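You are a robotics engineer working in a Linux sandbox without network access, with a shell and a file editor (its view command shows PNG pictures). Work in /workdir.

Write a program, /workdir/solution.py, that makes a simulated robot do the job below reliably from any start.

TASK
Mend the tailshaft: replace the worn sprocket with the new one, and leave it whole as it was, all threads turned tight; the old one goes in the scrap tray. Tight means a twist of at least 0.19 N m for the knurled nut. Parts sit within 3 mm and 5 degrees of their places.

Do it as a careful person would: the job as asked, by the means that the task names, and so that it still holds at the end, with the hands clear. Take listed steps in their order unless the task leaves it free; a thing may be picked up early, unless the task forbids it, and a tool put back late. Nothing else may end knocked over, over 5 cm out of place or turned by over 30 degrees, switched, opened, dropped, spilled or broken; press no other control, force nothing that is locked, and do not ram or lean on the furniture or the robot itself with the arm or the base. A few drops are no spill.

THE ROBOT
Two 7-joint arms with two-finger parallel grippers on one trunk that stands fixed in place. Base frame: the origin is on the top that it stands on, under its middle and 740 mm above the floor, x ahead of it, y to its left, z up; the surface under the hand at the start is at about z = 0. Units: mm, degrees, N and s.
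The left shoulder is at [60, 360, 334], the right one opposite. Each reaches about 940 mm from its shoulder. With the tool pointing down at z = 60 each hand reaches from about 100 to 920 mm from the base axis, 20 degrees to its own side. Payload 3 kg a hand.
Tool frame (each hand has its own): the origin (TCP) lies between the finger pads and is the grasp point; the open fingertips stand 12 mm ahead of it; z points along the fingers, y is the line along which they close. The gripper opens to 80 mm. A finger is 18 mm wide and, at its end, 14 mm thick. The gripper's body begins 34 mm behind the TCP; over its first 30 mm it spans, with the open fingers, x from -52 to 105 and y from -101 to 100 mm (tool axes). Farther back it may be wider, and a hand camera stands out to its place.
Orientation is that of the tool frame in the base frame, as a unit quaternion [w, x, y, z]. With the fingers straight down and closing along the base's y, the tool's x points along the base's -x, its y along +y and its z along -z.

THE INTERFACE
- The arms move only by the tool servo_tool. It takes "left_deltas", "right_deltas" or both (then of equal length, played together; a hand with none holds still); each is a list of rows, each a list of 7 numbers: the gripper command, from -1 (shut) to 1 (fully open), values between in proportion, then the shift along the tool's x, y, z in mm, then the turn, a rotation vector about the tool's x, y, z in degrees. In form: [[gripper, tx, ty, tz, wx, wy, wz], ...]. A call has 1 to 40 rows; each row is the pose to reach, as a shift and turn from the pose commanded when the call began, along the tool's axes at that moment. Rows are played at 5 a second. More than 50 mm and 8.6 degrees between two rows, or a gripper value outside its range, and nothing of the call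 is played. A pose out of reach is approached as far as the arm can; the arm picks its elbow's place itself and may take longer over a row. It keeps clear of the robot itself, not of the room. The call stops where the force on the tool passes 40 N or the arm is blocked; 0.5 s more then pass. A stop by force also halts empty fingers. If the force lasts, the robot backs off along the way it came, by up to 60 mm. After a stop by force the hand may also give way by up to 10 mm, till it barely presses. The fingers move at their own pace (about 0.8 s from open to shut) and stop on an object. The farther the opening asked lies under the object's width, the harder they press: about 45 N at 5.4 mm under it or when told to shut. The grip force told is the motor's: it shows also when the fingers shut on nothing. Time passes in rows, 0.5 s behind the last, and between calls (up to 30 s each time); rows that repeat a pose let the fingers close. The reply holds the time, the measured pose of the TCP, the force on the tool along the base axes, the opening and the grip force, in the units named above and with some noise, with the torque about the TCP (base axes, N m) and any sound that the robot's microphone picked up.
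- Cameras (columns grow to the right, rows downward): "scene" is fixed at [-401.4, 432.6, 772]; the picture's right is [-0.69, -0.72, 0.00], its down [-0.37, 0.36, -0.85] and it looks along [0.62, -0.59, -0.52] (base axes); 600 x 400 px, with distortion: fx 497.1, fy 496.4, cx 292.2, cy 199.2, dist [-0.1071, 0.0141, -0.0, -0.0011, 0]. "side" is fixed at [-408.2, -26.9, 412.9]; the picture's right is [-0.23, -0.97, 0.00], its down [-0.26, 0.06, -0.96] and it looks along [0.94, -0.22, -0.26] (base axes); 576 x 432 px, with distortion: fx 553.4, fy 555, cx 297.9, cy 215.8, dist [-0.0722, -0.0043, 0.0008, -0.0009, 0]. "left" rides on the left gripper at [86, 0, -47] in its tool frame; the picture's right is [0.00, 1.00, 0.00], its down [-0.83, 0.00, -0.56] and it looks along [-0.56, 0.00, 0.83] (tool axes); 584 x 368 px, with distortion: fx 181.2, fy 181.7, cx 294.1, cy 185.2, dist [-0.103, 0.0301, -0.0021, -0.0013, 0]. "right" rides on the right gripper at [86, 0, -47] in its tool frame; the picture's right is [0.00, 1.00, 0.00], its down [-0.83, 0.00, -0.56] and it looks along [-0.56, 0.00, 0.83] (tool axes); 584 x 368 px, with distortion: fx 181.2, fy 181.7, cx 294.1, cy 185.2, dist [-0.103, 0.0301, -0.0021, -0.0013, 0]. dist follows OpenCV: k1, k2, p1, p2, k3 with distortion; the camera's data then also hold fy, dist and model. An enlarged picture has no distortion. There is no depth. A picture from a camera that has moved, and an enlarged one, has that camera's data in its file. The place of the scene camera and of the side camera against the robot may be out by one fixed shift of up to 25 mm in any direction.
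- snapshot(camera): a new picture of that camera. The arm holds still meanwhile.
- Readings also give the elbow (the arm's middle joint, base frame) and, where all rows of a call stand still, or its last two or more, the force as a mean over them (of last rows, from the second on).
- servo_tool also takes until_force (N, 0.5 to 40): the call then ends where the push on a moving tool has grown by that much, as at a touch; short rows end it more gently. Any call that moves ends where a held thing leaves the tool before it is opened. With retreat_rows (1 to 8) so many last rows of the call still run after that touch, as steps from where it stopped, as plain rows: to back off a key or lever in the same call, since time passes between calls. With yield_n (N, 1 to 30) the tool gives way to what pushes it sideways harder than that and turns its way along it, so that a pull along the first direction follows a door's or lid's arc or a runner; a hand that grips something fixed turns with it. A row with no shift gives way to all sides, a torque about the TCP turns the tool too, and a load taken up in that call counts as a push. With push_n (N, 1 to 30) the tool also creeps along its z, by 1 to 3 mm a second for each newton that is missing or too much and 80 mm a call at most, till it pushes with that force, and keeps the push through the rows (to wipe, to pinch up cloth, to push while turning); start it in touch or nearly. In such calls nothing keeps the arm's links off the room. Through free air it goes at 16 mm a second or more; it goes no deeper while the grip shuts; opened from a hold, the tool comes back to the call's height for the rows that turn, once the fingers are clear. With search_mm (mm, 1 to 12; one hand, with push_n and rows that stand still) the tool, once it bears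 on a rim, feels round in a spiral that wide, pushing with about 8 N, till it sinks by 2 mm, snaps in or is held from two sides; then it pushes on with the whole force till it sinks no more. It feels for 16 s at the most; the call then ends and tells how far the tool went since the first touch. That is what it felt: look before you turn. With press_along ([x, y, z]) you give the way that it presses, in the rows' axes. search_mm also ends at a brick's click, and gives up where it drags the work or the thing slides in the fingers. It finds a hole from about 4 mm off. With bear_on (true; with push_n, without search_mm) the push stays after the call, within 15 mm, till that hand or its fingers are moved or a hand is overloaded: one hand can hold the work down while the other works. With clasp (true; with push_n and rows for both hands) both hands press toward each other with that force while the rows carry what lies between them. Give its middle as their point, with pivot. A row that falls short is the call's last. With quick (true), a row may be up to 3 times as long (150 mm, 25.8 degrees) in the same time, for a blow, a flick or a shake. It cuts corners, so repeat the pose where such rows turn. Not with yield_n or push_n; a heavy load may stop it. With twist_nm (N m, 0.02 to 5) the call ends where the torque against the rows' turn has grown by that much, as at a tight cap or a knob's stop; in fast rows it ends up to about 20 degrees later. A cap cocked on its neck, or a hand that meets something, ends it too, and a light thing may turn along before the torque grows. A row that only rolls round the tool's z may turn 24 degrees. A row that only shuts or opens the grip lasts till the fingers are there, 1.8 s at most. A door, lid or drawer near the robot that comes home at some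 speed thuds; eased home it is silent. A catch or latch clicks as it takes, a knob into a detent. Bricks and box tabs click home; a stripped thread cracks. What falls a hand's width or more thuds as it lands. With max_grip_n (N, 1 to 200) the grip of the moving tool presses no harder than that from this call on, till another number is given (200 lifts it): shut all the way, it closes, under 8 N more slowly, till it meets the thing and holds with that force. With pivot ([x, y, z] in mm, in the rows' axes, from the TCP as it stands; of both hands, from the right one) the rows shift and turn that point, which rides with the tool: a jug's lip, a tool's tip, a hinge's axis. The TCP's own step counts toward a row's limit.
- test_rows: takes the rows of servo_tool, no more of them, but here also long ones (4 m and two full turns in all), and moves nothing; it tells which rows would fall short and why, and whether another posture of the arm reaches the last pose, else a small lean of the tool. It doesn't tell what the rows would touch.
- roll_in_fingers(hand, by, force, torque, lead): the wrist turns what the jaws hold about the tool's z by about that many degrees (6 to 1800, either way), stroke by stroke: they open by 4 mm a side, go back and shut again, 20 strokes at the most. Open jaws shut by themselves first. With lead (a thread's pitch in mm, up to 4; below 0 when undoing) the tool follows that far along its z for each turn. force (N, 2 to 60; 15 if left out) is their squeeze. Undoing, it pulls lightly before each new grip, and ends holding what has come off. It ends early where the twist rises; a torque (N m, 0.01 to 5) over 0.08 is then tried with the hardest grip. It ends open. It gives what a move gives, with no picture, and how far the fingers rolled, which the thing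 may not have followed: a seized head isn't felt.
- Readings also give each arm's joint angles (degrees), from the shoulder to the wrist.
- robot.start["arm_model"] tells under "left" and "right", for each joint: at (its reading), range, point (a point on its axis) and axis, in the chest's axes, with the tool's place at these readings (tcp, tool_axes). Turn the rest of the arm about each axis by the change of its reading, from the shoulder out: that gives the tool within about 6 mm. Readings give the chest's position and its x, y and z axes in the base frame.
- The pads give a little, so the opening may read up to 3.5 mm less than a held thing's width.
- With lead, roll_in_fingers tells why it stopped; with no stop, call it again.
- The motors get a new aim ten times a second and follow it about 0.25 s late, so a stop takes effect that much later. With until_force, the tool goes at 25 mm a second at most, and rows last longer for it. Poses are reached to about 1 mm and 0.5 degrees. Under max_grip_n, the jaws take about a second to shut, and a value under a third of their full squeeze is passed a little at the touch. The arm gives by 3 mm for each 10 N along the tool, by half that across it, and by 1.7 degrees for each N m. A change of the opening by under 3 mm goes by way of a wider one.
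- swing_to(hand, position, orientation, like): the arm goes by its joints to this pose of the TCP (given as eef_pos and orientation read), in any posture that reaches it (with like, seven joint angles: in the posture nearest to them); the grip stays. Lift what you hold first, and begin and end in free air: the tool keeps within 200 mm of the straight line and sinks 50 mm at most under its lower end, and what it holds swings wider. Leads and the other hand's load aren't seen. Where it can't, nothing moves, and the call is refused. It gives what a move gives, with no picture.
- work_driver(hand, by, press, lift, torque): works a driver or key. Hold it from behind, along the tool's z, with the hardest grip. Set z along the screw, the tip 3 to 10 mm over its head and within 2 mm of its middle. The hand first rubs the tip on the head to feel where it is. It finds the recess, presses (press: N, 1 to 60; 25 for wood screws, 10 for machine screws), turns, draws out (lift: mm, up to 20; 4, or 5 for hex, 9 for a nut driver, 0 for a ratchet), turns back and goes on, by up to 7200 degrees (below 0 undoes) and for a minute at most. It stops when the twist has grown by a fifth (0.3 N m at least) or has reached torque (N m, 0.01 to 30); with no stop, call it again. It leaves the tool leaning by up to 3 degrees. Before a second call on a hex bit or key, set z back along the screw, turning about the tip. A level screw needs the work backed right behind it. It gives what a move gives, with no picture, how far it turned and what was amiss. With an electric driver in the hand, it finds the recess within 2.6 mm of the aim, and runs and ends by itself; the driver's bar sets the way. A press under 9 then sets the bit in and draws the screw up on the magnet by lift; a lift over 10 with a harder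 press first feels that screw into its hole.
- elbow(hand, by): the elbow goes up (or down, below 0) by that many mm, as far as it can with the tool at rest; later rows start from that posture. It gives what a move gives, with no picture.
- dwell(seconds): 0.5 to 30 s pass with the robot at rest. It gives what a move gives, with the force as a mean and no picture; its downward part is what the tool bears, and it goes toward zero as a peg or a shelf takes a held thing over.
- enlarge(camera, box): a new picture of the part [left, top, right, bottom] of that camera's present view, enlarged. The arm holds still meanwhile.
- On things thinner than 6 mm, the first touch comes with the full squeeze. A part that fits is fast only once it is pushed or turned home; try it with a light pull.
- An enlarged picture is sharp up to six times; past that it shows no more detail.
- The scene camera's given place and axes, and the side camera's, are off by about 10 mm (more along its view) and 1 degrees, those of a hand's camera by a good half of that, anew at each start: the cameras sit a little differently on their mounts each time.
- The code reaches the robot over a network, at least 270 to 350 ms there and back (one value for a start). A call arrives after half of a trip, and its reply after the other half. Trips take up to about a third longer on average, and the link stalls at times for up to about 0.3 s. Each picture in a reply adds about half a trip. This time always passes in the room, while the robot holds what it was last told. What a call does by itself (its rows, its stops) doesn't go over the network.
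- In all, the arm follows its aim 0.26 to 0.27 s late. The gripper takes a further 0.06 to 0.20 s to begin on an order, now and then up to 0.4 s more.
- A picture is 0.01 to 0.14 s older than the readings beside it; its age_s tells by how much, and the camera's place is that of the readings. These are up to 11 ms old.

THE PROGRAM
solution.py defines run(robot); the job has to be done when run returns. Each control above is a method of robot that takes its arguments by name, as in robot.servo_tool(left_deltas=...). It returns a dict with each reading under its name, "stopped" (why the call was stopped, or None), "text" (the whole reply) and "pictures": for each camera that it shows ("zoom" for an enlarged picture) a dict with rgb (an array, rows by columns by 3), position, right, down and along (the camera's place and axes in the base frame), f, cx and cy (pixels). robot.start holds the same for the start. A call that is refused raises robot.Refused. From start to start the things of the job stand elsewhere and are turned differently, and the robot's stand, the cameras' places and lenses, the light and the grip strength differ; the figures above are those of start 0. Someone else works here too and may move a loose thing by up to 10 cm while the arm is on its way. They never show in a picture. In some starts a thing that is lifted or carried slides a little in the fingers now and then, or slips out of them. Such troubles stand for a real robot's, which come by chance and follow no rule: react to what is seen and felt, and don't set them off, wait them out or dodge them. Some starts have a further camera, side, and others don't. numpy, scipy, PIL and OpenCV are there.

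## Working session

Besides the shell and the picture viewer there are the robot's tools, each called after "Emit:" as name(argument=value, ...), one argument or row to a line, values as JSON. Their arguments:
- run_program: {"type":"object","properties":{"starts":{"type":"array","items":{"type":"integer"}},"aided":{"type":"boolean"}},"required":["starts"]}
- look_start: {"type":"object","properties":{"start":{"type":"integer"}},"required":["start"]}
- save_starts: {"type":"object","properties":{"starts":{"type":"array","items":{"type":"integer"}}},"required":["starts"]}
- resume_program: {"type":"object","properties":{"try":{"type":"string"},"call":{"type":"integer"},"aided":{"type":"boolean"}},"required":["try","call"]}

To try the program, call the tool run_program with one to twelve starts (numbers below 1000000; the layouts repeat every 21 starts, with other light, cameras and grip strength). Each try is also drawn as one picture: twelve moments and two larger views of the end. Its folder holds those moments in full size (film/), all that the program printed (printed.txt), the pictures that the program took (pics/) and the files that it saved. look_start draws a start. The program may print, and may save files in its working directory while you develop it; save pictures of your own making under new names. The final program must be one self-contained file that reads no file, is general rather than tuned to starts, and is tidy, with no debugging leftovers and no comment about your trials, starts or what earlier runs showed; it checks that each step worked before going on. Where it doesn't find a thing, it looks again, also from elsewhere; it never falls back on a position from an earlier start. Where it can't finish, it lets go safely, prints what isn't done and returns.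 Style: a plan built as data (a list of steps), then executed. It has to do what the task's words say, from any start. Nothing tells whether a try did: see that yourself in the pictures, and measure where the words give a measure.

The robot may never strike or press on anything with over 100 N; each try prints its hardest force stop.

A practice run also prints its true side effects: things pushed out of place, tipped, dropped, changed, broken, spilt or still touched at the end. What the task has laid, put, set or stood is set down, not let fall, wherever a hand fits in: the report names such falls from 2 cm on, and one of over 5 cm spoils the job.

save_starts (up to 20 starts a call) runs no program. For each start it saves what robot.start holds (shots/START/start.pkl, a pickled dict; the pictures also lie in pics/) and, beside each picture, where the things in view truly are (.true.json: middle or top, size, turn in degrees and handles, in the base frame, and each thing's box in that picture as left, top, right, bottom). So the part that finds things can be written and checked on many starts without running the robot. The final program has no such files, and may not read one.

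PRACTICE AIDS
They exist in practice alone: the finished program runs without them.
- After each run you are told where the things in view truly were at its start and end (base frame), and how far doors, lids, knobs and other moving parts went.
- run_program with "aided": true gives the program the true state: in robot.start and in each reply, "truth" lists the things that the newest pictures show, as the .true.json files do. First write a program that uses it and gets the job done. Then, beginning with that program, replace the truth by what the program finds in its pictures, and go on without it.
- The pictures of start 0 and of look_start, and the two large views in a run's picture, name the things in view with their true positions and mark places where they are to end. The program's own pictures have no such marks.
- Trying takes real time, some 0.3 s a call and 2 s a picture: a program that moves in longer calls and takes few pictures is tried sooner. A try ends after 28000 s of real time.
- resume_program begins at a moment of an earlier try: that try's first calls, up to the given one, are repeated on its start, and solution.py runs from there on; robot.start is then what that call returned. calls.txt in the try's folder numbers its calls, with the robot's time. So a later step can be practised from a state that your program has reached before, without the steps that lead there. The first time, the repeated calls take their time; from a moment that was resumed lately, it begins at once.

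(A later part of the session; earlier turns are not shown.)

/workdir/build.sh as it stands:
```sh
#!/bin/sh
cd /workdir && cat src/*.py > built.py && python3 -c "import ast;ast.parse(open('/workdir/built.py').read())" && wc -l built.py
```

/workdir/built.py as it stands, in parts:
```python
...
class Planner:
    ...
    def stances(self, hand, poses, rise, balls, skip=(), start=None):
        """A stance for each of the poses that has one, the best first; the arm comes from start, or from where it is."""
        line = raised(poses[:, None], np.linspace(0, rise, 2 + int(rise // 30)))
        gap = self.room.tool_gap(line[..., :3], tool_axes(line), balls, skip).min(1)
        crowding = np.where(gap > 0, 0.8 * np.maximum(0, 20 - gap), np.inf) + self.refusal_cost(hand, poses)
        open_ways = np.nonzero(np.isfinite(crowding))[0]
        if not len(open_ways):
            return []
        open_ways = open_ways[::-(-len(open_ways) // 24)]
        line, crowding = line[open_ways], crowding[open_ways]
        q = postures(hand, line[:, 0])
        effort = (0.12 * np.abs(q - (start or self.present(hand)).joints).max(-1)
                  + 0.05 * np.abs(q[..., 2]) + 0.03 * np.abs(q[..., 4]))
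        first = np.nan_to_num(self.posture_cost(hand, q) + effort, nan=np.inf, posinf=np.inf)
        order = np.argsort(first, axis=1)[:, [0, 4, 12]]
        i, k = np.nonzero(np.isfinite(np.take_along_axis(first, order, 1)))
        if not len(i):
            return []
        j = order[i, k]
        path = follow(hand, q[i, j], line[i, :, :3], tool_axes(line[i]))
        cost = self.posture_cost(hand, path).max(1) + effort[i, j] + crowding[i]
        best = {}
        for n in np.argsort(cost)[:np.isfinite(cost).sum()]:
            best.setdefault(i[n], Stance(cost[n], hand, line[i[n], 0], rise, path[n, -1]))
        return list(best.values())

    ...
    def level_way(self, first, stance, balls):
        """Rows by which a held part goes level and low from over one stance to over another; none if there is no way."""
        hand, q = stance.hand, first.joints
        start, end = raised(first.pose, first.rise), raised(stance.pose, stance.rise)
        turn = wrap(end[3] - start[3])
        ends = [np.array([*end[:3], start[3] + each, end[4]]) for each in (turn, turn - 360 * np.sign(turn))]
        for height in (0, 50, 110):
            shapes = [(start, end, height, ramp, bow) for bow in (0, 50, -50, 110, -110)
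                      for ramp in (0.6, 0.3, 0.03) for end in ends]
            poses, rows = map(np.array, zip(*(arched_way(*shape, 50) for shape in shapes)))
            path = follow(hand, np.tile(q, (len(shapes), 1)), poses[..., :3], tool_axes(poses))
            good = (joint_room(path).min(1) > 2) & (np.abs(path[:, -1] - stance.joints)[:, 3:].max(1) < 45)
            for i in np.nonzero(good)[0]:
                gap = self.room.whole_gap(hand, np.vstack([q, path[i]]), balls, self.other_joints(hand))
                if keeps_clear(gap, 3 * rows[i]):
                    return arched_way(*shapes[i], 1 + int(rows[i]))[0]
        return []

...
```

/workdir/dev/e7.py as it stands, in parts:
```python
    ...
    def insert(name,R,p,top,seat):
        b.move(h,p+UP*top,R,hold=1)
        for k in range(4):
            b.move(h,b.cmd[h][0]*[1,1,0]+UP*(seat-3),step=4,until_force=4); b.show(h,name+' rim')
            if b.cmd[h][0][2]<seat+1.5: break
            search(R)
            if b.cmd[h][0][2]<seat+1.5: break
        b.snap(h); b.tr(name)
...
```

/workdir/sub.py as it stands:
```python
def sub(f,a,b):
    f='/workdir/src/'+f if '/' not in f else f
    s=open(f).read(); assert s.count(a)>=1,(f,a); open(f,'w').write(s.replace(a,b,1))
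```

```bash
cd /workdir && cat > /tmp/e1.py <<'EOF'
import sys; sys.path.insert(0,'/workdir')
from sub import sub
import glob, os
def find(s):
    return [os.path.basename(f) for f in glob.glob('/workdir/src/*.py') if s in open(f).read()][0]
a='"""A stance for each of the poses that has one, the best first; the arm comes from start, or from where it is."""'
sub(find(a), a, '"""A stance for each pose that has one, the best first; the arm comes from start, or from where it is."""')
b='"""Rows by which a held part goes level and low from over one stance to over another; none if there is no way."""'
sub(find(b), b, '"""Rows that take a held part level and low from over one stance to over another; none if there is no way."""')
EOF
python3 /tmp/e1.py && ./build.sh && awk 'length>120 {print FILENAME": "FNR}' built.py; python3 -m pyflakes built.py 2>&1 | head; python3 - <<'EOF'
import ast,re,collections
src=open('/workdir/built.py').read()
t=ast.parse(src)
names=collections.Counter(re.findall(r'[A-Za-z_][A-Za-z_0-9]*',src))
for n in ast.walk(t):
    if isinstance(n,(ast.FunctionDef,ast.ClassDef)) and names[n.name]<2: print('unused def',n.name)
for n in t.body:
    if isinstance(n,ast.Assign):
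        for x in ast.walk(n.targets[0]):
            if isinstance(x,ast.Name) and names[x.id]<2: print('unused',x.id)
EOF
sed -n 1495,1900p built.py
```

```text
2034 built.py
python3.13: No module named pyflakes
unused def run
            if poses is not None and not self.look_from(hand, poses):
                continue
            if name == TRAY:
                found = self.find_tray(self.wide(hand))
            else:
                perches = self.room.perches(name) if 1 <= count <= 3 else []
                found = by_shaft and self.find_on_shaft(hand, name) or self.find_about(name, perches)
            if found:
                return
        raise Lost(f"no picture shows the {name}")


# ---------------------------------------------------------------- the job

GRIP, TWIST = 30.0, 0.3
NUT_GRASP = grasps_of(NUT)[0]
NUT_TCP = -grip_offset(NUT_GRASP)[2]  # how far the TCP is over the nut's underside
NUT_OPENING = 48.0
SWING_COST = 30.0  # of carrying a part by a swing, where there is no level way
MOST_SLIDE = 11.0  # how far a part may have sunk in the fingers and still be held


class Mender(Worker):
    """Carries out the steps of the plan."""

    def __init__(self, robot):
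        super().__init__(robot)
        self.main = None  # the hand that works at the shaft
        self.tray_stayed = False
        self.doubts = 0  # how often in a row a last look at a part has disagreed with the one before

    def get_ready(self):
        """Choose the hand for the shaft, put the other away, and measure the shaft closely."""
        room, shaft = self.room, self.room.places[SHAFT][:2]
        for hand in HANDS:
            work = [[*shaft, 200], [*shaft, 450], [*(shaft + BASE[other(hand)][:2]) / 2, 550],
                    [*room.places[TRAY][:2], 300], [*room.places[NEW][:2], 300]]
            self.planner.choose_rest(hand, np.array(work))
        rolls = [self.planner.roll(hand, [*shaft, PARTS[NUT].seat + NUT_TCP], 30)[0] for hand in HANDS]
        if not any(rolls):
            raise Trouble("neither hand has room to turn the nut")
        self.main = min(filter(None, rolls), key=lambda stance: stance.cost).hand
        shaft = self.calibrate(self.main, NUT)[:2]
        for tilt, z in ((34, 260), (45, 230), (20, 300), (0, 280)):
            if self.look_from(self.main, poses_at([shaft], z, range(0, 360, 30), tilt)):
                seen = self.sight(self.main, SHAFT, np.array([*shaft, 0, 0]), 1.5, 90)
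                if seen:
                    room.lost.add(NEW)  # it was only seen from afar
                    return room.set_shaft(shaft, seen[1][3])
        raise Trouble("no picture shows how the shaft's foot is turned")

    def rise_from(self, place):
        if self.room.at_shaft(place):
            return SHAFT_TOP + 16 - place[2]
        return 50.0 if self.room.in_tray(place) else 40.0

    def stances_at(self, hand, name, grasp, place, period, start=None):
        """Stances in which the hand has a part at a place, in steps of period from the place's yaw."""
        room, at_shaft = self.room, self.room.at_shaft(place)
        if at_shaft and (not grasp.fits_shaft or name == NUT and hand != self.main):
            return []
        poses = holding_poses(place, place[3] + np.arange(0, 360, period), grasp.tilt, grip_offset(grasp))
        return self.planner.stances(hand, poses, self.rise_from(place), tool_balls(opening_for(grasp)),
                                    [name] + room.stack() * at_shaft, start)

    def nut_stance(self, height):
        """The stance for turning the nut, and half the angle of a stroke."""
        position = [*self.room.places[SHAFT][:2], height + NUT_TCP]
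        return self.planner.roll(self.main, position, SHAFT_TOP + 16 - height)

    def no_room(self, purpose):
        """A trouble to raise; the next try may take refused stances again, and go nearer to the light leaflet."""
        self.planner.refused.clear()
        self.room.leaflet_margin = max(self.room.leaflet_margin - 6, -3)
        return Trouble(f"there is no room to {purpose}")

    def hand_cost(self, hand):
        return 0 if hand == self.main else 20

    def next_holds(self, name, holder):
        """A few holds by which a part could go on from the bench to where it belongs."""
        if self.room.lies[name] == UPSIDE_DOWN:
            return [Hold(name, holder, grasps_of(name, UPSIDE_DOWN)[0], 0.0)]
        holds = (Hold(name, hand, grasp, 0.0) for hand in (self.main, other(self.main)) for grasp in grasps_of(name))
        return list(islice((hold for hold in holds if self.deliveries(hold, TRAY if name == WORN else SHAFT)), 3))

    def onward_cost(self, holds, place):
        """How hard it would be to take a part from a place by one of these holds, however it is turned."""
        cost = 150
        for name, hand, grasp, _ in holds:
            stances = self.stances_at(hand, name, grasp, place, 15) if cost > 25 else []
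            if len(stances) > 2:
                cost = min(cost, 0.7 * stances[2].cost + self.hand_cost(hand))
        return cost

    def deliveries(self, hold, goal, start=None):
        """Stances in which to let go of a held part at its goal, each with the part's place then, the best first."""
        room, (name, hand, grasp, turn), period = self.room, hold, 15
        if goal == SHAFT:
            places = [(room.places[SHAFT] + [0, 0, THREAD_START if name == NUT else PARTS[name].seat, -turn], 0)]
            period = 90 if PARTS[name].square else period
        elif goal == TRAY:
            spots = from_local(patch((0, 20, -20), [0], TRAY_FLOOR), room.places[TRAY][[0, 1, 3]])
            places, period = [(np.append(spot, 0), 1.5 * rank) for rank, spot in enumerate(spots)], 5
        else:
            places = islice(room.free_spots(name, hand), 60)
        found, next_holds = [], self.next_holds(name, hand) if goal == BENCH else None
        for place, handicap in places:
            if found and found[0][0].cost < 14 + handicap:
                break
            stances = self.stances_at(hand, name, grasp, place, period, start)
            handicap += self.onward_cost(next_holds, place) if stances and next_holds else 0
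            found += [(each._replace(cost=each.cost + handicap), np.append(place[:3], each.pose[3] + turn))
                      for each in stances]
            found.sort(key=lambda way: way[0].cost)
        return found

    def delivery(self, hold, goal, start):
        """The best of those from a start, else (None, None). A part that is carried low does not fall far."""
        ways, tried = self.deliveries(hold, goal, start), []
        balls = np.vstack([tool_balls(hold.grasp.width), part_balls(hold.name, hold.grasp)])
        for stance, place in ways:
            if len(tried) == 6 or stance.cost > ways[0][0].cost + SWING_COST:
                break
            if all(np.abs(stance.joints - each.joints).max() > 30 for each in tried):
                if len(self.planner.level_way(start, stance, balls)):
                    return stance, place
                tried.append(stance)
        return (ways[0][0]._replace(cost=ways[0][0].cost + SWING_COST), ways[0][1]) if ways else (None, None)

    def best_grasp(self, name, goal, detour):
        """How to take a part: the hold, the stance, and whether that hold gets it to its goal; or None."""
        place, lie, ways = self.room.places[name], self.room.lies[name], []
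        for hand in (self.main, other(self.main)):
            for rank, grasp in enumerate(grasps_of(name, lie)):
                handicap = self.hand_cost(hand) + 2 * rank
                if ways and (lie != UPRIGHT or min(way[0] for way in ways) < 25 + handicap):
                    break
                keyed = goal == SHAFT and grasp.fits_shaft and PARTS[name].square
                for stance in self.stances_at(hand, name, grasp, place, grasp.period)[:4 if keyed else 1]:
                    hold = Hold(name, hand, grasp, place[3] - stance.pose[3])
                    onward = None if grasp.landing else self.delivery(hold, goal, stance)[0]
                    cost = handicap + stance.cost + (onward.cost if onward else detour)
                    ways.append((cost, hold, stance, bool(onward)))
        return min(ways, key=lambda way: way[0])[1:] if ways else None

    def drag_stances(self, name, shift):
        """Stances in which the shut fingertips stand on a part and have room to go along a shift, the best first."""
        room, balls, stances = self.room, tool_balls(0), []
        for share in (0.0,) if room.lies[name] == ON_EDGE else (0.0, 0.45, 0.85):
            spot = room.places[name][:2] + share * PARTS[name].radius * heading(bearing_of(shift))
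            for tilt in (45, 30, 55, -22):
                poses = poses_at([spot], room.top_of(name) + finger_drop(tilt), range(0, 360, 10), tilt)
                way = poses[:, None, :3] + np.outer([0.33, 0.67, 1], shift)
                poses = poses[room.tool_gap(way, tool_axes(poses[:, None]), balls, [name]).min(1) > 0]
                for hand in HANDS if len(poses) else []:
                    handicap = self.hand_cost(hand) + 30 * (tilt < 0) + 50 * share
                    stances += [stance._replace(cost=stance.cost + handicap)
                                for stance in self.planner.stances(hand, poses, 40, balls, [name])[:1]]
        return sorted(stances, key=lambda stance: stance.cost)

    def slide(self, hand, z, force, gentle=0.0):
        """Go straight up or down to a height, stopping at a touch; gives how far short the hand ended."""
        self.arms.send(hand, *self.arms.upright_line(hand, z, 10, gentle), until_force=force)
        self.check_hold()
        return abs(self.arms.pose(hand)[2] - z)

    def lower(self, stance, force):
        """Lower the held part till it touches; gives how far over the stance's height that was."""
        self.slide(stance.hand, stance.pose[2] - 3, force, gentle=10)
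        return self.arms.pose(stance.hand)[2] - stance.pose[2]

    def grip(self, hold, force=GRIP, way_there=()):
        """Go through the poses on the way there with the jaws open, and shut them on the part."""
        room, (name, hand, grasp, _) = self.room, hold
        poses = [*way_there] or [self.arms.aimed(hand)]
        self.arms.play(hand, np.array(poses + poses[-1:]), [self.arms.opening[hand]] * len(poses) + [0],
                       max_grip_n=force)
        width = self.arms.width(hand)
        if width < grasp.width - 9:
            room.lost.add(name)
            room.unfelt.setdefault(name, []).append(room.places[name][2])
        if not -5 < width - grasp.width < 3:
            raise Trouble(f"the jaws closed to {width:.0f} mm on the {name}")
        self.hold = hold
        room.unfelt.pop(name, None)

    def lift(self, stance):
        hand, top = stance.hand, stance.pose[2] + stance.rise
        for _ in range(3):
            if self.slide(hand, top, 15) < 5:
                del self.room.places[self.hold.name]
                return
            self.arms.stay(hand, 4, yield_n=1.5)
        raise Trouble(f"the {self.hold.name} does not lift off")

    def let_go(self, stance, place):
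        hold, self.hold = self.hold, None
        self.room.places[hold.name] = place
        self.arms.set_jaws(hold.hand, opening_for(hold.grasp))
        self.slide(hold.hand, stance.pose[2] + stance.rise, 10)

    def calibrate_on_a_part(self, hand):
        """Calibrate a hand's camera on the loose part that it can best get round."""
        room = self.room

        def views_of(name):
            poses = poses_at([room.places[name][:2]], 75, range(0, 360, 20), 0)
            return len(self.planner.stances(hand, poses, 0, self.balls(hand))) - 20 * (name in room.lost)

        loose = [name for name in room.loose_parts() if room.lies[name] == UPRIGHT]
        name = max(loose or [NUT], key=views_of)
        room.lost.add(name)
        room.places[name] = self.calibrate(hand, name)
        room.lost.discard(name)

    def pick(self, hold, stance):
        """Take a part up; False if the plan for it has to be made anew."""
        room, arms, (name, hand, grasp, _), pose = self.room, self.arms, hold, stance.pose
        if hand not in self.mounts:
            self.calibrate_on_a_part(hand)
            return False
        if not self.approach(stance):
            return False
        arms.set_jaws(hand, opening_for(grasp))
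        if not room.on_shaft(name) and room.lies[name] != ON_EDGE and self.doubts < 4:
            last, lie, self.doubts = room.places[name], room.lies[name], self.doubts + 1
            if not self.accept(name, self.best_fit(hand, name, last, 12)):
                return False
            found = room.places[name]
            turned_by = wrap(found[3] - last[3], 90)
            if np.hypot(*(found - last)[:2]) > 3 or abs(turned_by) > 4 or room.lies[name] != lie:
                return False
            pose = holding_poses(found, pose[3] + turned_by, grasp.tilt, grip_offset(grasp))[0]
        self.doubts = 0
        line = [raised(pose, stance.rise - down) for down in np.linspace(0, stance.rise, 2 + int(stance.rise // 10))]
        arms.play(hand, np.array(line), until_force=5)
        if arms.pose(hand)[2] - pose[2] > 2.5:
            self.planner.refused.append(stance)
            raise Trouble(f"the hand met something on its way down to the {name}")
        self.grip(hold)
        self.lift(stance)
        self.hold = hold._replace(grasp=grasp.landing or grasp)
        return True

    def drag(self, name):
        """Draw a part for which no grasp has room into the open, by a light press on its top."""
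        room, arms = self.room, self.arms
        if not self.bear_out(name, Fit(0.0, room.places[name], room.lies[name])):
            raise Trouble(f"the {name} does not show clearly from above")
        if self.best_grasp(name, BENCH, 0):
            return
        room.lost.add(name)
        shift = room.way_out(name)
        for stance in self.drag_stances(name, shift)[:3] if shift.any() else []:
            arms.set_jaws(stance.hand, 0)
            if self.approach(stance):
                break
        else:
            raise self.no_room(f"take the {name}")
        hand, z = stance.hand, stance.pose[2]
        self.planner.refused.append(stance)  # should the part not follow, the next try goes another way
        self.slide(hand, z - 6, 2, gentle=20)
        if -4 < arms.pose(hand)[2] - z < 15:
            line = arms.aimed(hand) + np.outer(np.linspace(0, 1, 16), [*shift, 0, 0])
            arms.play(hand, line, push_n=4, press_along=(-UP @ arms.aim[hand][1]).tolist())
            room.places[name] = room.places[name] + [*shift, 0]
        self.slide(hand, z + stance.rise, 10)
        arms.set_jaws(hand, 50)

    def set_down(self, goal):
        """Lay the held part on the bench or in the tray; it stays held if the place turns out not to do."""
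        room, hold = self.room, self.hold
        stance, place = self.delivery(hold, goal, self.planner.present(hold.hand))
        if stance is None:
            raise self.no_room(f"lay the {hold.name} down")
        if not self.approach(stance) or goal == TRAY and not self.tray_is_there():
            return
        if self.lower(stance, 3) > 7 + 10 * len(room.taken):
            room.taken.append(place[:2])
            self.slide(hold.hand, stance.pose[2] + stance.rise, 10)
            return
        room.taken.clear()
        self.let_go(stance, place)
        if goal == TRAY or room.lies[hold.name] != UPRIGHT:
            self.confirm(hold.name)

    def tray_is_there(self):
        """Whether the tray shows under the held part, or did just now from farther off; else it is sought."""
        last, just_seen, self.tray_stayed = self.room.places[TRAY], self.tray_stayed, False
        if just_seen or likeness([self.wide(self.hand)], paint_of(TRAY), last[None, [0, 1, 3]])[0] > LIKELY[TRAY]:
            return True
        self.search(TRAY)
        self.tray_stayed = np.hypot(*(self.room.places[TRAY] - last)[:2]) < 15
        return False

    def confirm(self, name):
        """Look whether a part that was just let go lies where it should."""
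        if self.room.on_shaft(name):
            self.find_on_shaft(self.hand, name)
        else:
            self.accept(name, self.best_fit(self.hand, name, self.room.places[name], 14))

    def feel_in(self, hand, reach=4):
        """Feel round for the way on, and push the held part in as far as it goes."""
        self.arms.stay(hand, 2, push_n=8, search_mm=reach, press_along=(-UP @ self.arms.aim[hand][1]).tolist())
        self.check_hold()

    def wriggle(self, hand):
        """Turn the held part to and fro under a light push, to bring its square onto the shaft's."""
        pose, offset = self.arms.aimed(hand), grip_offset(self.hold.grasp)
        middle = pose[:3] + from_local(offset[None], (0, 0, pose[3]))[0]
        poses = holding_poses(middle, pose[3] + 7 * np.sin(np.linspace(0, 2 * np.pi, 25)), pose[4], offset)
        self.arms.play(hand, poses, push_n=4, press_along=(-UP @ tool_axes(pose)).tolist(), twist_nm=0.3)
        self.check_hold()

    def slide_on(self):
        """Put the held part over the shaft and down to its seat."""
        hold, hand = self.hold, self.hold.hand
        stance, place = self.delivery(hold, SHAFT, self.planner.present(hand))
        if stance is None:
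            raise self.no_room(f"fit the {hold.name}")
        if not self.approach(stance):
            return
        over, caught = self.lower(stance, 4), np.clip(snag_of(hold.name) - place[2] - 2, 4.5, MOST_SLIDE)
        for count, reach in enumerate((4, 7, 4)):
            if over < (caught if count else 2):
                break
            if count == 2 and PARTS[hold.name].square:
                self.wriggle(hand)
            self.feel_in(hand, reach)
            over = self.lower(stance, 4)
        if over > MOST_SLIDE:
            raise Trouble(f"the {hold.name} does not go down the shaft")
        self.let_go(stance, place)
        if abs(over) > 2:
            self.confirm(hold.name)

    def rolling(self, stance, angle, z=None):
        """Poses that bring the upright hand to the height z and roll it to an angle from the stance's."""
        pose = self.arms.aimed(stance.hand)
        start = wrap(pose[3] - stance.pose[3])
        angles = np.linspace(start, angle, 1 + int(np.ceil(abs(angle - start) / 23.9)))
        rolls = [[*stance.pose[:2], pose[2] if z is None else z, stance.pose[3] + a, 0] for a in angles]
        return np.vstack([pose, rolls])

    def grip_nut(self, stance, angle, height, force):
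        """Roll the open hand to an angle, and grip the nut whose underside is at that height."""
        self.hold, self.arms.opening[stance.hand] = None, NUT_OPENING
        self.grip(Hold(NUT, stance.hand, NUT_GRASP, 0.0), force, self.rolling(stance, angle, height + NUT_TCP))

    def turn_nut(self, stance, angle, z=None, **options):
        return self.arms.play(stance.hand, self.rolling(stance, angle, z)[1:], **options)

    def nut_is_free(self, hand):
        """Whether the gripped nut follows a light pull."""
        z = self.arms.pose(hand)[2]
        self.slide(hand, z + 5, 4)
        return self.arms.pose(hand)[2] > z + 1.5

    def go_to_nut(self, height):
        for _ in range(6):
            stance, half = self.nut_stance(height)
            if stance is None:
                break
            if self.approach(stance):
                return stance, half
        raise self.no_room("turn the nut")

    def reach_nut(self, height):
        stance, half = self.go_to_nut(height)
        self.arms.set_jaws(stance.hand, NUT_OPENING)
        if self.slide(stance.hand, stance.pose[2], 5) > 2.5:
            raise Trouble("the hand met something on its way down to the nut")
        return stance, half

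    def unscrew(self):
        """Run the nut up its thread under a light pull, and lift it off."""
        height = min(self.room.places[NUT][2], THREAD_START)
        stance, half = self.reach_nut(height)
        travel = PITCH * half / 180
        for count in range(int(2 * (THREAD_START - PARTS[NUT].seat) / travel)):
            back = min(20, half) * (height == THREAD_START)  # there it may stick till it is turned in a little
            self.grip_nut(stance, back - half, height, 45 if count < 2 else GRIP)
            if back:
                self.turn_nut(stance, -half)
            height = self.room.places[NUT][2] = min(height + travel, THREAD_START)
            near_top = height > THREAD_START - 1
            self.turn_nut(stance, half, height + NUT_TCP + 1.5 * near_top, **({"twist_nm": 0.15} if back else {}))
            if near_top and self.nut_is_free(stance.hand):
                return self.lift(stance)
        raise Trouble("the nut does not come off its thread")

    def start_nut(self):
        """Put the held nut on the shaft and turn it till its thread holds."""
        stance, half = self.go_to_nut(THREAD_START)
        hand = stance.hand
        for _ in range(3):
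            self.arms.play(hand, self.rolling(stance, half))
            if self.lower(stance, 3) > 2:
                self.feel_in(hand)
            self.arms.play(hand, self.rolling(stance, -half), push_n=4)
            self.check_hold()
            height = self.arms.pose(hand)[2] - NUT_TCP
            if not self.nut_is_free(hand):
                return self.let_go(stance, self.room.places[SHAFT] + [0, 0, min(height, THREAD_START - 0.3), 0])
```

```bash
cd /workdir && cp built.py solution.py && cp built.py dev/built_041.py && rm -rf src_041 && cp -r src src_041 && md5sum solution.py && python3 -c "import ast;ast.parse(open('solution.py').read())"
```

```text
5774ba7b2a82866b60bc24d8b297654d  solution.py
```

Emit:
run_program(
  starts=[124,125,126,127,128,129,130,131,132,133,134,135],
)

```text
start 124: the program ran to its end; ended at 677 s after 273 calls; force stops 0; side effects: none; picture: runs/041_start124/film.png
truly, at the start (base frame, mm): guide disc middle [215.0, -50.0, 32.0], turned -90.0 degrees; new sprocket middle [205.0, 71.0, 14.0], turned -16.0 degrees; guide disc middle [215.0, -50.0, 72.0], turned -90.0 degrees; spacer sleeve middle [215.0, -50.0, 86.0], turned -90.0 degrees; shaft bearing middle [215.0, -50.0, 100.0], turned -90.0 degrees; thrust collar middle [215.0, -50.0, 110.0], turned -90.0 degrees; knurled nut middle [215.0, -50.0, 122.0], turned -90.0 degrees; worn sprocket middle [215.0, -50.0, 52.0], turned -90.0 degrees; scrap tray top [357.0, -214.0, 4.0], turned -75.0 degrees; leaflet middle [582.0, -100.0, 133.0], turned -89.0 degrees; scrap tray middle [357.0, -214.0, 15.0], turned -75.0 degrees
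truly, at the end (base frame, mm): guide disc middle [215.0, -50.0, 32.0], turned -90.0 degrees; new sprocket middle [215.0, -50.0, 52.0], turned -1.0 degrees; guide disc middle [215.0, -50.0, 72.0], turned -90.0 degrees; spacer sleeve middle [214.0, -50.0, 86.0], turned -125.0 degrees; shaft bearing middle [215.0, -50.0, 100.0], turned -105.0 degrees; thrust collar middle [215.0, -50.0, 110.0], turned -97.0 degrees; knurled nut middle [215.0, -50.0, 122.0], turned 25.0 degrees; worn sprocket middle [356.0, -209.0, 18.0], turned -128.0 degrees; scrap tray top [357.0, -214.0, 4.0], turned -75.0 degrees
The tailshaft is mended.

start 125: the program ran to its end; ended at 712 s after 290 calls; force stops 0; side effects: none; picture: runs/041_start125/film.png
truly, at the start (base frame, mm): guide disc middle [223.0, -202.0, 32.0], turned -45.0 degrees; new sprocket middle [178.0, -54.0, 14.0], turned 106.0 degrees; guide disc middle [223.0, -202.0, 72.0], turned -45.0 degrees; spacer sleeve middle [223.0, -202.0, 86.0], turned -45.0 degrees; shaft bearing middle [223.0, -202.0, 100.0], turned -45.0 degrees; thrust collar middle [223.0, -202.0, 110.0], turned -45.0 degrees; knurled nut middle [223.0, -202.0, 122.0], turned -45.0 degrees; worn sprocket middle [223.0, -202.0, 52.0], turned -45.0 degrees; scrap tray top [451.0, -316.0, 4.0], turned -54.0 degrees; leaflet middle [481.0, -2.0, 133.0], turned -53.0 degrees; scrap tray middle [451.0, -316.0, 15.0], turned -54.0 degrees
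truly, at the end (base frame, mm): guide disc middle [223.0, -202.0, 32.0], turned -45.0 degrees; new sprocket middle [223.0, -201.0, 52.0], turned 135.0 degrees; guide disc middle [223.0, -202.0, 72.0], turned -44.0 degrees; spacer sleeve middle [222.0, -201.0, 86.0], turned 96.0 degrees; shaft bearing middle [222.0, -201.0, 100.0], turned -45.0 degrees; thrust collar middle [223.0, -202.0, 110.0], turned -38.0 degrees; knurled nut middle [223.0, -202.0, 122.0], turned -133.0 degrees; worn sprocket middle [447.0, -318.0, 18.0], turned -107.0 degrees; scrap tray top [451.0, -316.0, 4.0], turned -54.0 degrees
The tailshaft is mended.

start 126: the program ran to its end; ended at 755 s after 331 calls; force stops 0; side effects: none; picture: runs/041_start126/film.png
truly, at the start (base frame, mm): guide disc middle [223.0, -202.0, 32.0], turned -45.0 degrees; new sprocket middle [289.0, -107.0, 14.0], turned -156.0 degrees; guide disc middle [223.0, -202.0, 72.0], turned -45.0 degrees; spacer sleeve middle [223.0, -202.0, 86.0], turned -45.0 degrees; shaft bearing middle [223.0, -202.0, 100.0], turned -45.0 degrees; thrust collar middle [223.0, -202.0, 110.0], turned -45.0 degrees; knurled nut middle [223.0, -202.0, 122.0], turned -45.0 degrees; worn sprocket middle [223.0, -202.0, 52.0], turned -45.0 degrees; scrap tray top [370.0, -308.0, 4.0], turned -46.0 degrees; leaflet middle [507.0, 10.0, 133.0], turned -62.0 degrees; scrap tray middle [370.0, -308.0, 15.0], turned -46.0 degrees
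truly, at the end (base frame, mm): guide disc middle [223.0, -202.0, 32.0], turned -46.0 degrees; new sprocket middle [223.0, -202.0, 52.0], turned -134.0 degrees; guide disc middle [223.0, -202.0, 72.0], turned -45.0 degrees; spacer sleeve middle [222.0, -201.0, 86.0], turned -29.0 degrees; shaft bearing middle [222.0, -201.0, 100.0], turned -44.0 degrees; thrust collar middle [222.0, -201.0, 110.0], turned -50.0 degrees; knurled nut middle [223.0, -202.0, 122.0], turned -79.0 degrees; worn sprocket middle [363.0, -307.0, 18.0], turned -140.0 degrees; scrap tray top [370.0, -308.0, 4.0], turned -46.0 degrees
Trying again, as the knurled nut has left the fingers.
The tailshaft is mended.

start 127: the program ran to its end; ended at 679 s after 283 calls; force stops 1, the hardest at 40 N; side effects: none; picture: runs/041_start127/film.png
truly, at the start (base frame, mm): guide disc middle [215.0, 0.0, 32.0], turned -90.0 degrees; new sprocket middle [327.0, 212.0, 14.0], turned -127.0 degrees; guide disc middle [215.0, 0.0, 72.0], turned -90.0 degrees; spacer sleeve middle [215.0, 0.0, 86.0], turned -90.0 degrees; shaft bearing middle [215.0, 0.0, 100.0], turned -90.0 degrees; thrust collar middle [215.0, 0.0, 110.0], turned -90.0 degrees; knurled nut middle [215.0, 0.0, 122.0], turned -90.0 degrees; worn sprocket middle [215.0, 0.0, 52.0], turned -90.0 degrees; scrap tray top [220.0, -212.0, 4.0], turned -101.0 degrees; leaflet middle [555.0, 98.0, 133.0], turned -73.0 degrees
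truly, at the end (base frame, mm): guide disc middle [215.0, 0.0, 32.0], turned -89.0 degrees; new sprocket middle [215.0, 0.0, 52.0], turned -90.0 degrees; guide disc middle [215.0, 0.0, 72.0], turned -90.0 degrees; spacer sleeve middle [215.0, 0.0, 86.0], turned -138.0 degrees; shaft bearing middle [215.0, 0.0, 100.0], turned -104.0 degrees; thrust collar middle [215.0, 0.0, 110.0], turned -136.0 degrees; knurled nut middle [215.0, 0.0, 122.0], turned -94.0 degrees; worn sprocket middle [222.0, -213.0, 18.0], turned 149.0 degrees; scrap tray top [220.0, -212.0, 4.0], turned -101.0 degrees
The tailshaft is mended.

start 128: the program ran to its end; ended at 992 s after 389 calls; force stops 0; side effects: none; picture: runs/041_start128/film.png
truly, at the start (base frame, mm): guide disc middle [152.0, -131.0, 32.0], turned -45.0 degrees; new sprocket middle [41.0, -189.0, 14.0], turned 33.0 degrees; guide disc middle [152.0, -131.0, 72.0], turned -45.0 degrees; spacer sleeve middle [152.0, -131.0, 86.0], turned -45.0 degrees; shaft bearing middle [152.0, -131.0, 100.0], turned -45.0 degrees; thrust collar middle [152.0, -131.0, 110.0], turned -45.0 degrees; knurled nut middle [152.0, -131.0, 122.0], turned -45.0 degrees; worn sprocket middle [152.0, -131.0, 52.0], turned -45.0 degrees; scrap tray top [260.0, -276.0, 4.0], turned -61.0 degrees; leaflet middle [446.0, -17.0, 133.0], turned -25.0 degrees; scrap tray middle [260.0, -276.0, 15.0], turned -61.0 degrees
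truly, at the end (base frame, mm): guide disc middle [152.0, -131.0, 32.0], turned -45.0 degrees; new sprocket middle [152.0, -131.0, 52.0], turned 136.0 degrees; guide disc middle [152.0, -131.0, 72.0], turned 43.0 degrees; spacer sleeve middle [152.0, -131.0, 86.0], turned -58.0 degrees; shaft bearing middle [152.0, -131.0, 100.0], turned 179.0 degrees; thrust collar middle [152.0, -130.0, 110.0], turned -69.0 degrees; knurled nut middle [152.0, -131.0, 122.0], turned 116.0 degrees; worn sprocket middle [260.0, -272.0, 18.0], turned -19.0 degrees; scrap tray top [260.0, -276.0, 4.0], turned -61.0 degrees
Trying again, as the new sprocket does not go down the shaft.
The tailshaft is mended.

start 129: the program ran to its end; ended at 748 s after 294 calls; force stops 0; side effects: none; picture: runs/041_start129/film.png
truly, at the start (base frame, mm): guide disc middle [223.0, -202.0, 32.0], turned -45.0 degrees; new sprocket middle [143.0, -3.0, 14.0], turned 134.0 degrees; guide disc middle [223.0, -202.0, 72.0], turned -45.0 degrees; spacer sleeve middle [223.0, -202.0, 86.0], turned -45.0 degrees; shaft bearing middle [223.0, -202.0, 100.0], turned -45.0 degrees; thrust collar middle [223.0, -202.0, 110.0], turned -45.0 degrees; knurled nut middle [223.0, -202.0, 122.0], turned -45.0 degrees; worn sprocket middle [223.0, -202.0, 52.0], turned -45.0 degrees; scrap tray top [371.0, -396.0, 4.0], turned -70.0 degrees; leaflet middle [504.0, -107.0, 133.0], turned -41.0 degrees; scrap tray middle [371.0, -396.0, 15.0], turned -70.0 degrees
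truly, at the end (base frame, mm): guide disc middle [223.0, -202.0, 32.0], turned -45.0 degrees; new sprocket middle [223.0, -202.0, 52.0], turned 135.0 degrees; guide disc middle [223.0, -201.0, 72.0], turned -45.0 degrees; spacer sleeve middle [223.0, -201.0, 86.0], turned -42.0 degrees; shaft bearing middle [223.0, -202.0, 100.0], turned -2.0 degrees; thrust collar middle [223.0, -202.0, 110.0], turned -67.0 degrees; knurled nut middle [223.0, -202.0, 122.0], turned -1.0 degrees; worn sprocket middle [365.0, -403.0, 18.0], turned 151.0 degrees; scrap tray top [371.0, -396.0, 4.0], turned -70.0 degrees
The tailshaft is mended.

start 130: the program ran to its end; ended at 735 s after 298 calls; force stops 0; side effects: none; picture: runs/041_start130/film.png
truly, at the start (base frame, mm): guide disc middle [223.0, -202.0, 32.0], turned -45.0 degrees; new sprocket middle [172.0, -96.0, 14.0], turned 105.0 degrees; guide disc middle [223.0, -202.0, 72.0], turned -45.0 degrees; spacer sleeve middle [223.0, -202.0, 86.0], turned -45.0 degrees; shaft bearing middle [223.0, -202.0, 100.0], turned -45.0 degrees; thrust collar middle [223.0, -202.0, 110.0], turned -45.0 degrees; knurled nut middle [223.0, -202.0, 122.0], turned -45.0 degrees; worn sprocket middle [223.0, -202.0, 52.0], turned -45.0 degrees; scrap tray top [383.0, -404.0, 4.0], turned -74.0 degrees; leaflet middle [474.0, -113.0, 133.0], turned -56.0 degrees; scrap tray middle [383.0, -404.0, 15.0], turned -74.0 degrees
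truly, at the end (base frame, mm): guide disc middle [223.0, -202.0, 32.0], turned -45.0 degrees; new sprocket middle [223.0, -202.0, 52.0], turned 43.0 degrees; guide disc middle [223.0, -201.0, 72.0], turned -45.0 degrees; spacer sleeve middle [223.0, -202.0, 86.0], turned -17.0 degrees; shaft bearing middle [223.0, -201.0, 100.0], turned -32.0 degrees; thrust collar middle [223.0, -201.0, 110.0], turned -62.0 degrees; knurled nut middle [223.0, -202.0, 122.0], turned 11.0 degrees; worn sprocket middle [382.0, -407.0, 18.0], turned -9.0 degrees; scrap tray top [383.0, -404.0, 4.0], turned -74.0 degrees
Trying again, as the shaft bearing has left the fingers.
The tailshaft is mended.

start 131: the program ran to its end; ended at 694 s after 278 calls; force stops 0; side effects: none; picture: runs/041_start131/film.png
truly, at the start (base frame, mm): guide disc middle [215.0, -100.0, 32.0], turned -90.0 degrees; new sprocket middle [200.0, 51.0, 14.0], turned -117.0 degrees; guide disc middle [215.0, -100.0, 72.0], turned -90.0 degrees; spacer sleeve middle [215.0, -100.0, 86.0], turned -90.0 degrees; shaft bearing middle [215.0, -100.0, 100.0], turned -90.0 degrees; thrust collar middle [215.0, -100.0, 110.0], turned -90.0 degrees; knurled nut middle [215.0, -100.0, 122.0], turned -90.0 degrees; worn sprocket middle [215.0, -100.0, 52.0], turned -90.0 degrees; scrap tray top [276.0, -343.0, 4.0], turned -110.0 degrees; leaflet middle [548.0, -15.0, 133.0], turned -92.0 degrees; scrap tray middle [276.0, -343.0, 15.0], turned -110.0 degrees
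truly, at the end (base frame, mm): guide disc middle [215.0, -100.0, 32.0], turned -90.0 degrees; new sprocket middle [215.0, -100.0, 52.0], turned -90.0 degrees; guide disc middle [215.0, -100.0, 72.0], turned -90.0 degrees; spacer sleeve middle [215.0, -100.0, 86.0], turned -116.0 degrees; shaft bearing middle [215.0, -101.0, 100.0], turned -150.0 degrees; thrust collar middle [215.0, -100.0, 110.0], turned -113.0 degrees; knurled nut middle [215.0, -100.0, 122.0], turned 133.0 degrees; worn sprocket middle [276.0, -342.0, 18.0], turned 70.0 degrees; scrap tray top [276.0, -343.0, 4.0], turned -110.0 degrees
The tailshaft is mended.

start 132: the program ran to its end; ended at 815 s after 335 calls; force stops 0; side effects: none; picture: runs/041_start132/film.png
truly, at the start (base frame, mm): guide disc middle [223.0, -202.0, 32.0], turned -45.0 degrees; new sprocket middle [204.0, -47.0, 14.0], turned 177.0 degrees; guide disc middle [223.0, -202.0, 72.0], turned -45.0 degrees; spacer sleeve middle [223.0, -202.0, 86.0], turned -45.0 degrees; shaft bearing middle [223.0, -202.0, 100.0], turned -45.0 degrees; thrust collar middle [223.0, -202.0, 110.0], turned -45.0 degrees; knurled nut middle [223.0, -202.0, 122.0], turned -45.0 degrees; worn sprocket middle [223.0, -202.0, 52.0], turned -45.0 degrees; scrap tray top [435.0, -346.0, 4.0], turned -35.0 degrees; leaflet middle [416.0, 3.0, 133.0], turned -47.0 degrees; scrap tray middle [435.0, -346.0, 15.0], turned -35.0 degrees
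truly, at the end (base frame, mm): guide disc middle [223.0, -202.0, 32.0], turned -45.0 degrees; new sprocket middle [223.0, -202.0, 52.0], turned 134.0 degrees; guide disc middle [222.0, -202.0, 72.0], turned -45.0 degrees; spacer sleeve middle [222.0, -202.0, 86.0], turned 157.0 degrees; shaft bearing middle [222.0, -202.0, 100.0], turned -90.0 degrees; thrust collar middle [222.0, -202.0, 110.0], turned -97.0 degrees; knurled nut middle [223.0, -202.0, 122.0], turned 101.0 degrees; worn sprocket middle [433.0, -340.0, 18.0], turned -19.0 degrees; scrap tray top [435.0, -346.0, 4.0], turned -35.0 degrees
The tailshaft is mended.

start 133: the program ran to its end; ended at 749 s after 314 calls; force stops 0; side effects: none; picture: runs/041_start133/film.png
truly, at the start (base frame, mm): guide disc middle [215.0, 100.0, 32.0], turned -90.0 degrees; new sprocket middle [107.0, 202.0, 14.0], turned -5.0 degrees; guide disc middle [215.0, 100.0, 72.0], turned -90.0 degrees; spacer sleeve middle [215.0, 100.0, 86.0], turned -90.0 degrees; shaft bearing middle [215.0, 100.0, 100.0], turned -90.0 degrees; thrust collar middle [215.0, 100.0, 110.0], turned -90.0 degrees; knurled nut middle [215.0, 100.0, 122.0], turned -90.0 degrees; worn sprocket middle [215.0, 100.0, 52.0], turned -90.0 degrees; scrap tray top [207.0, -126.0, 4.0], turned -57.0 degrees; leaflet middle [605.0, 53.0, 133.0], turned -79.0 degrees
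truly, at the end (base frame, mm): guide disc middle [215.0, 100.0, 32.0], turned -90.0 degrees; new sprocket middle [215.0, 100.0, 52.0], turned 90.0 degrees; guide disc middle [215.0, 100.0, 72.0], turned -90.0 degrees; spacer sleeve middle [215.0, 100.0, 86.0], turned -101.0 degrees; shaft bearing middle [215.0, 101.0, 100.0], turned -90.0 degrees; thrust collar middle [215.0, 99.0, 110.0], turned -98.0 degrees; knurled nut middle [215.0, 100.0, 122.0], turned 103.0 degrees; worn sprocket middle [207.0, -128.0, 18.0], turned -105.0 degrees; scrap tray top [207.0, -126.0, 4.0], turned -57.0 degrees
The tailshaft is mended.

start 134: the program ran to its end; ended at 828 s after 362 calls; force stops 0; side effects: none; picture: runs/041_start134/film.png
truly, at the start (base frame, mm): guide disc middle [215.0, 0.0, 32.0], turned -90.0 degrees; new sprocket middle [100.0, -24.0, 14.0], turned 89.0 degrees; guide disc middle [215.0, 0.0, 72.0], turned -90.0 degrees; spacer sleeve middle [215.0, 0.0, 86.0], turned -90.0 degrees; shaft bearing middle [215.0, 0.0, 100.0], turned -90.0 degrees; thrust collar middle [215.0, 0.0, 110.0], turned -90.0 degrees; knurled nut middle [215.0, 0.0, 122.0], turned -90.0 degrees; worn sprocket middle [215.0, 0.0, 52.0], turned -90.0 degrees; scrap tray top [269.0, -249.0, 4.0], turned -105.0 degrees; leaflet middle [546.0, -100.0, 133.0], turned -97.0 degrees; scrap tray middle [269.0, -249.0, 15.0], turned -105.0 degrees
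truly, at the end (base frame, mm): guide disc middle [215.0, 0.0, 32.0], turned -90.0 degrees; new sprocket middle [215.0, 0.0, 52.0], turned 89.0 degrees; guide disc middle [215.0, 0.0, 72.0], turned -90.0 degrees; spacer sleeve middle [215.0, 0.0, 86.0], turned 58.0 degrees; shaft bearing middle [215.0, 0.0, 100.0], turned -91.0 degrees; thrust collar middle [215.0, -1.0, 110.0], turned -171.0 degrees; knurled nut middle [215.0, 0.0, 122.0], turned -106.0 degrees; worn sprocket middle [272.0, -248.0, 18.0], turned -110.0 degrees; scrap tray top [269.0, -249.0, 4.0], turned -105.0 degrees
Trying again, as the hand met something on its way down to the new sprocket.
The tailshaft is mended.

start 135: the program ran to its end; ended at 808 s after 338 calls; force stops 0; side effects: none; picture: runs/041_start135/film.png
truly, at the start (base frame, mm): guide disc middle [131.0, 11.0, 32.0], turned 45.0 degrees; new sprocket middle [36.0, -161.0, 14.0], turned -75.0 degrees; guide disc middle [131.0, 11.0, 72.0], turned 45.0 degrees; spacer sleeve middle [131.0, 11.0, 86.0], turned 45.0 degrees; shaft bearing middle [131.0, 11.0, 100.0], turned 45.0 degrees; thrust collar middle [131.0, 11.0, 110.0], turned 45.0 degrees; knurled nut middle [131.0, 11.0, 122.0], turned 45.0 degrees; worn sprocket middle [131.0, 11.0, 52.0], turned 45.0 degrees; scrap tray top [303.0, 79.0, 4.0], turned 81.0 degrees; scrap tray middle [303.0, 79.0, 15.0], turned 81.0 degrees
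truly, at the end (base frame, mm): guide disc middle [131.0, 11.0, 32.0], turned 45.0 degrees; new sprocket middle [131.0, 11.0, 52.0], turned -47.0 degrees; guide disc middle [131.0, 11.0, 72.0], turned 46.0 degrees; spacer sleeve middle [131.0, 11.0, 86.0], turned 42.0 degrees; shaft bearing middle [131.0, 11.0, 100.0], turned 72.0 degrees; thrust collar middle [131.0, 10.0, 110.0], turned 28.0 degrees; knurled nut middle [131.0, 11.0, 122.0], turned -104.0 degrees; worn sprocket middle [306.0, 86.0, 18.0], turned 91.0 degrees; scrap tray top [303.0, 79.0, 4.0], turned 81.0 degrees
Trying again, as the knurled nut has left the fingers.
The tailshaft is mended.
```

```bash
cd /workdir; cat dev/lg.sh; ls runs/041_start127 | head; grep -n -i -E "stop|force" runs/041_start127/calls.txt | grep -v until_force | head; head -5 runs/041_start127/calls.txt | cut -c1-250; python3 dev/carries.py 041 2>&1 | tail -20
```

```text
#!/bin/sh
# usage: dev/lg.sh rundir [from to]   compact log;  no range: only the notable lines
f=/workdir/runs/$1/log.txt
if [ -n "$2" ]; then awk -v a=$2 -v b=$3 '{t=$1+0; if (t>=a && t<=b) print}' $f | grep -v "test_rows . deltas=[0-9]* *$" | sed 's/servo_tool/sv/; s/deltas=/n/; s/stopped in row/row/; s/([a-z]* hand)//; s/  */ /g' | cut -c1-${W:-190}
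else grep -E "=====|TROUBLE|REFUSED s[ev]|!!|Trace|Error|search \(|wriggle|short|calibrate|confirm|force on the tool passed|blocked|left the" $f | sed 's/servo_tool/sv/; s/deltas=/n/; s/  */ /g; s/===== //' | cut -c1-${W:-170} | awk '/^ ?[0-9.]+ (take|put|lay|find|measure|tighten|see) /{printf "%s:%s ", int($1), substr($2,1,1) substr($4,1,2) substr($5,1,3); next} {print ""; print}' | grep -v '^$'; echo; fi
calls.txt
film
film.png
pics
printed.txt
solution.py
1 2.1 s swing_to
2 2.4 s snapshot
3 4.6 s swing_to
4 4.9 s snapshot
5 7.1 s enlarge
Counter()
```

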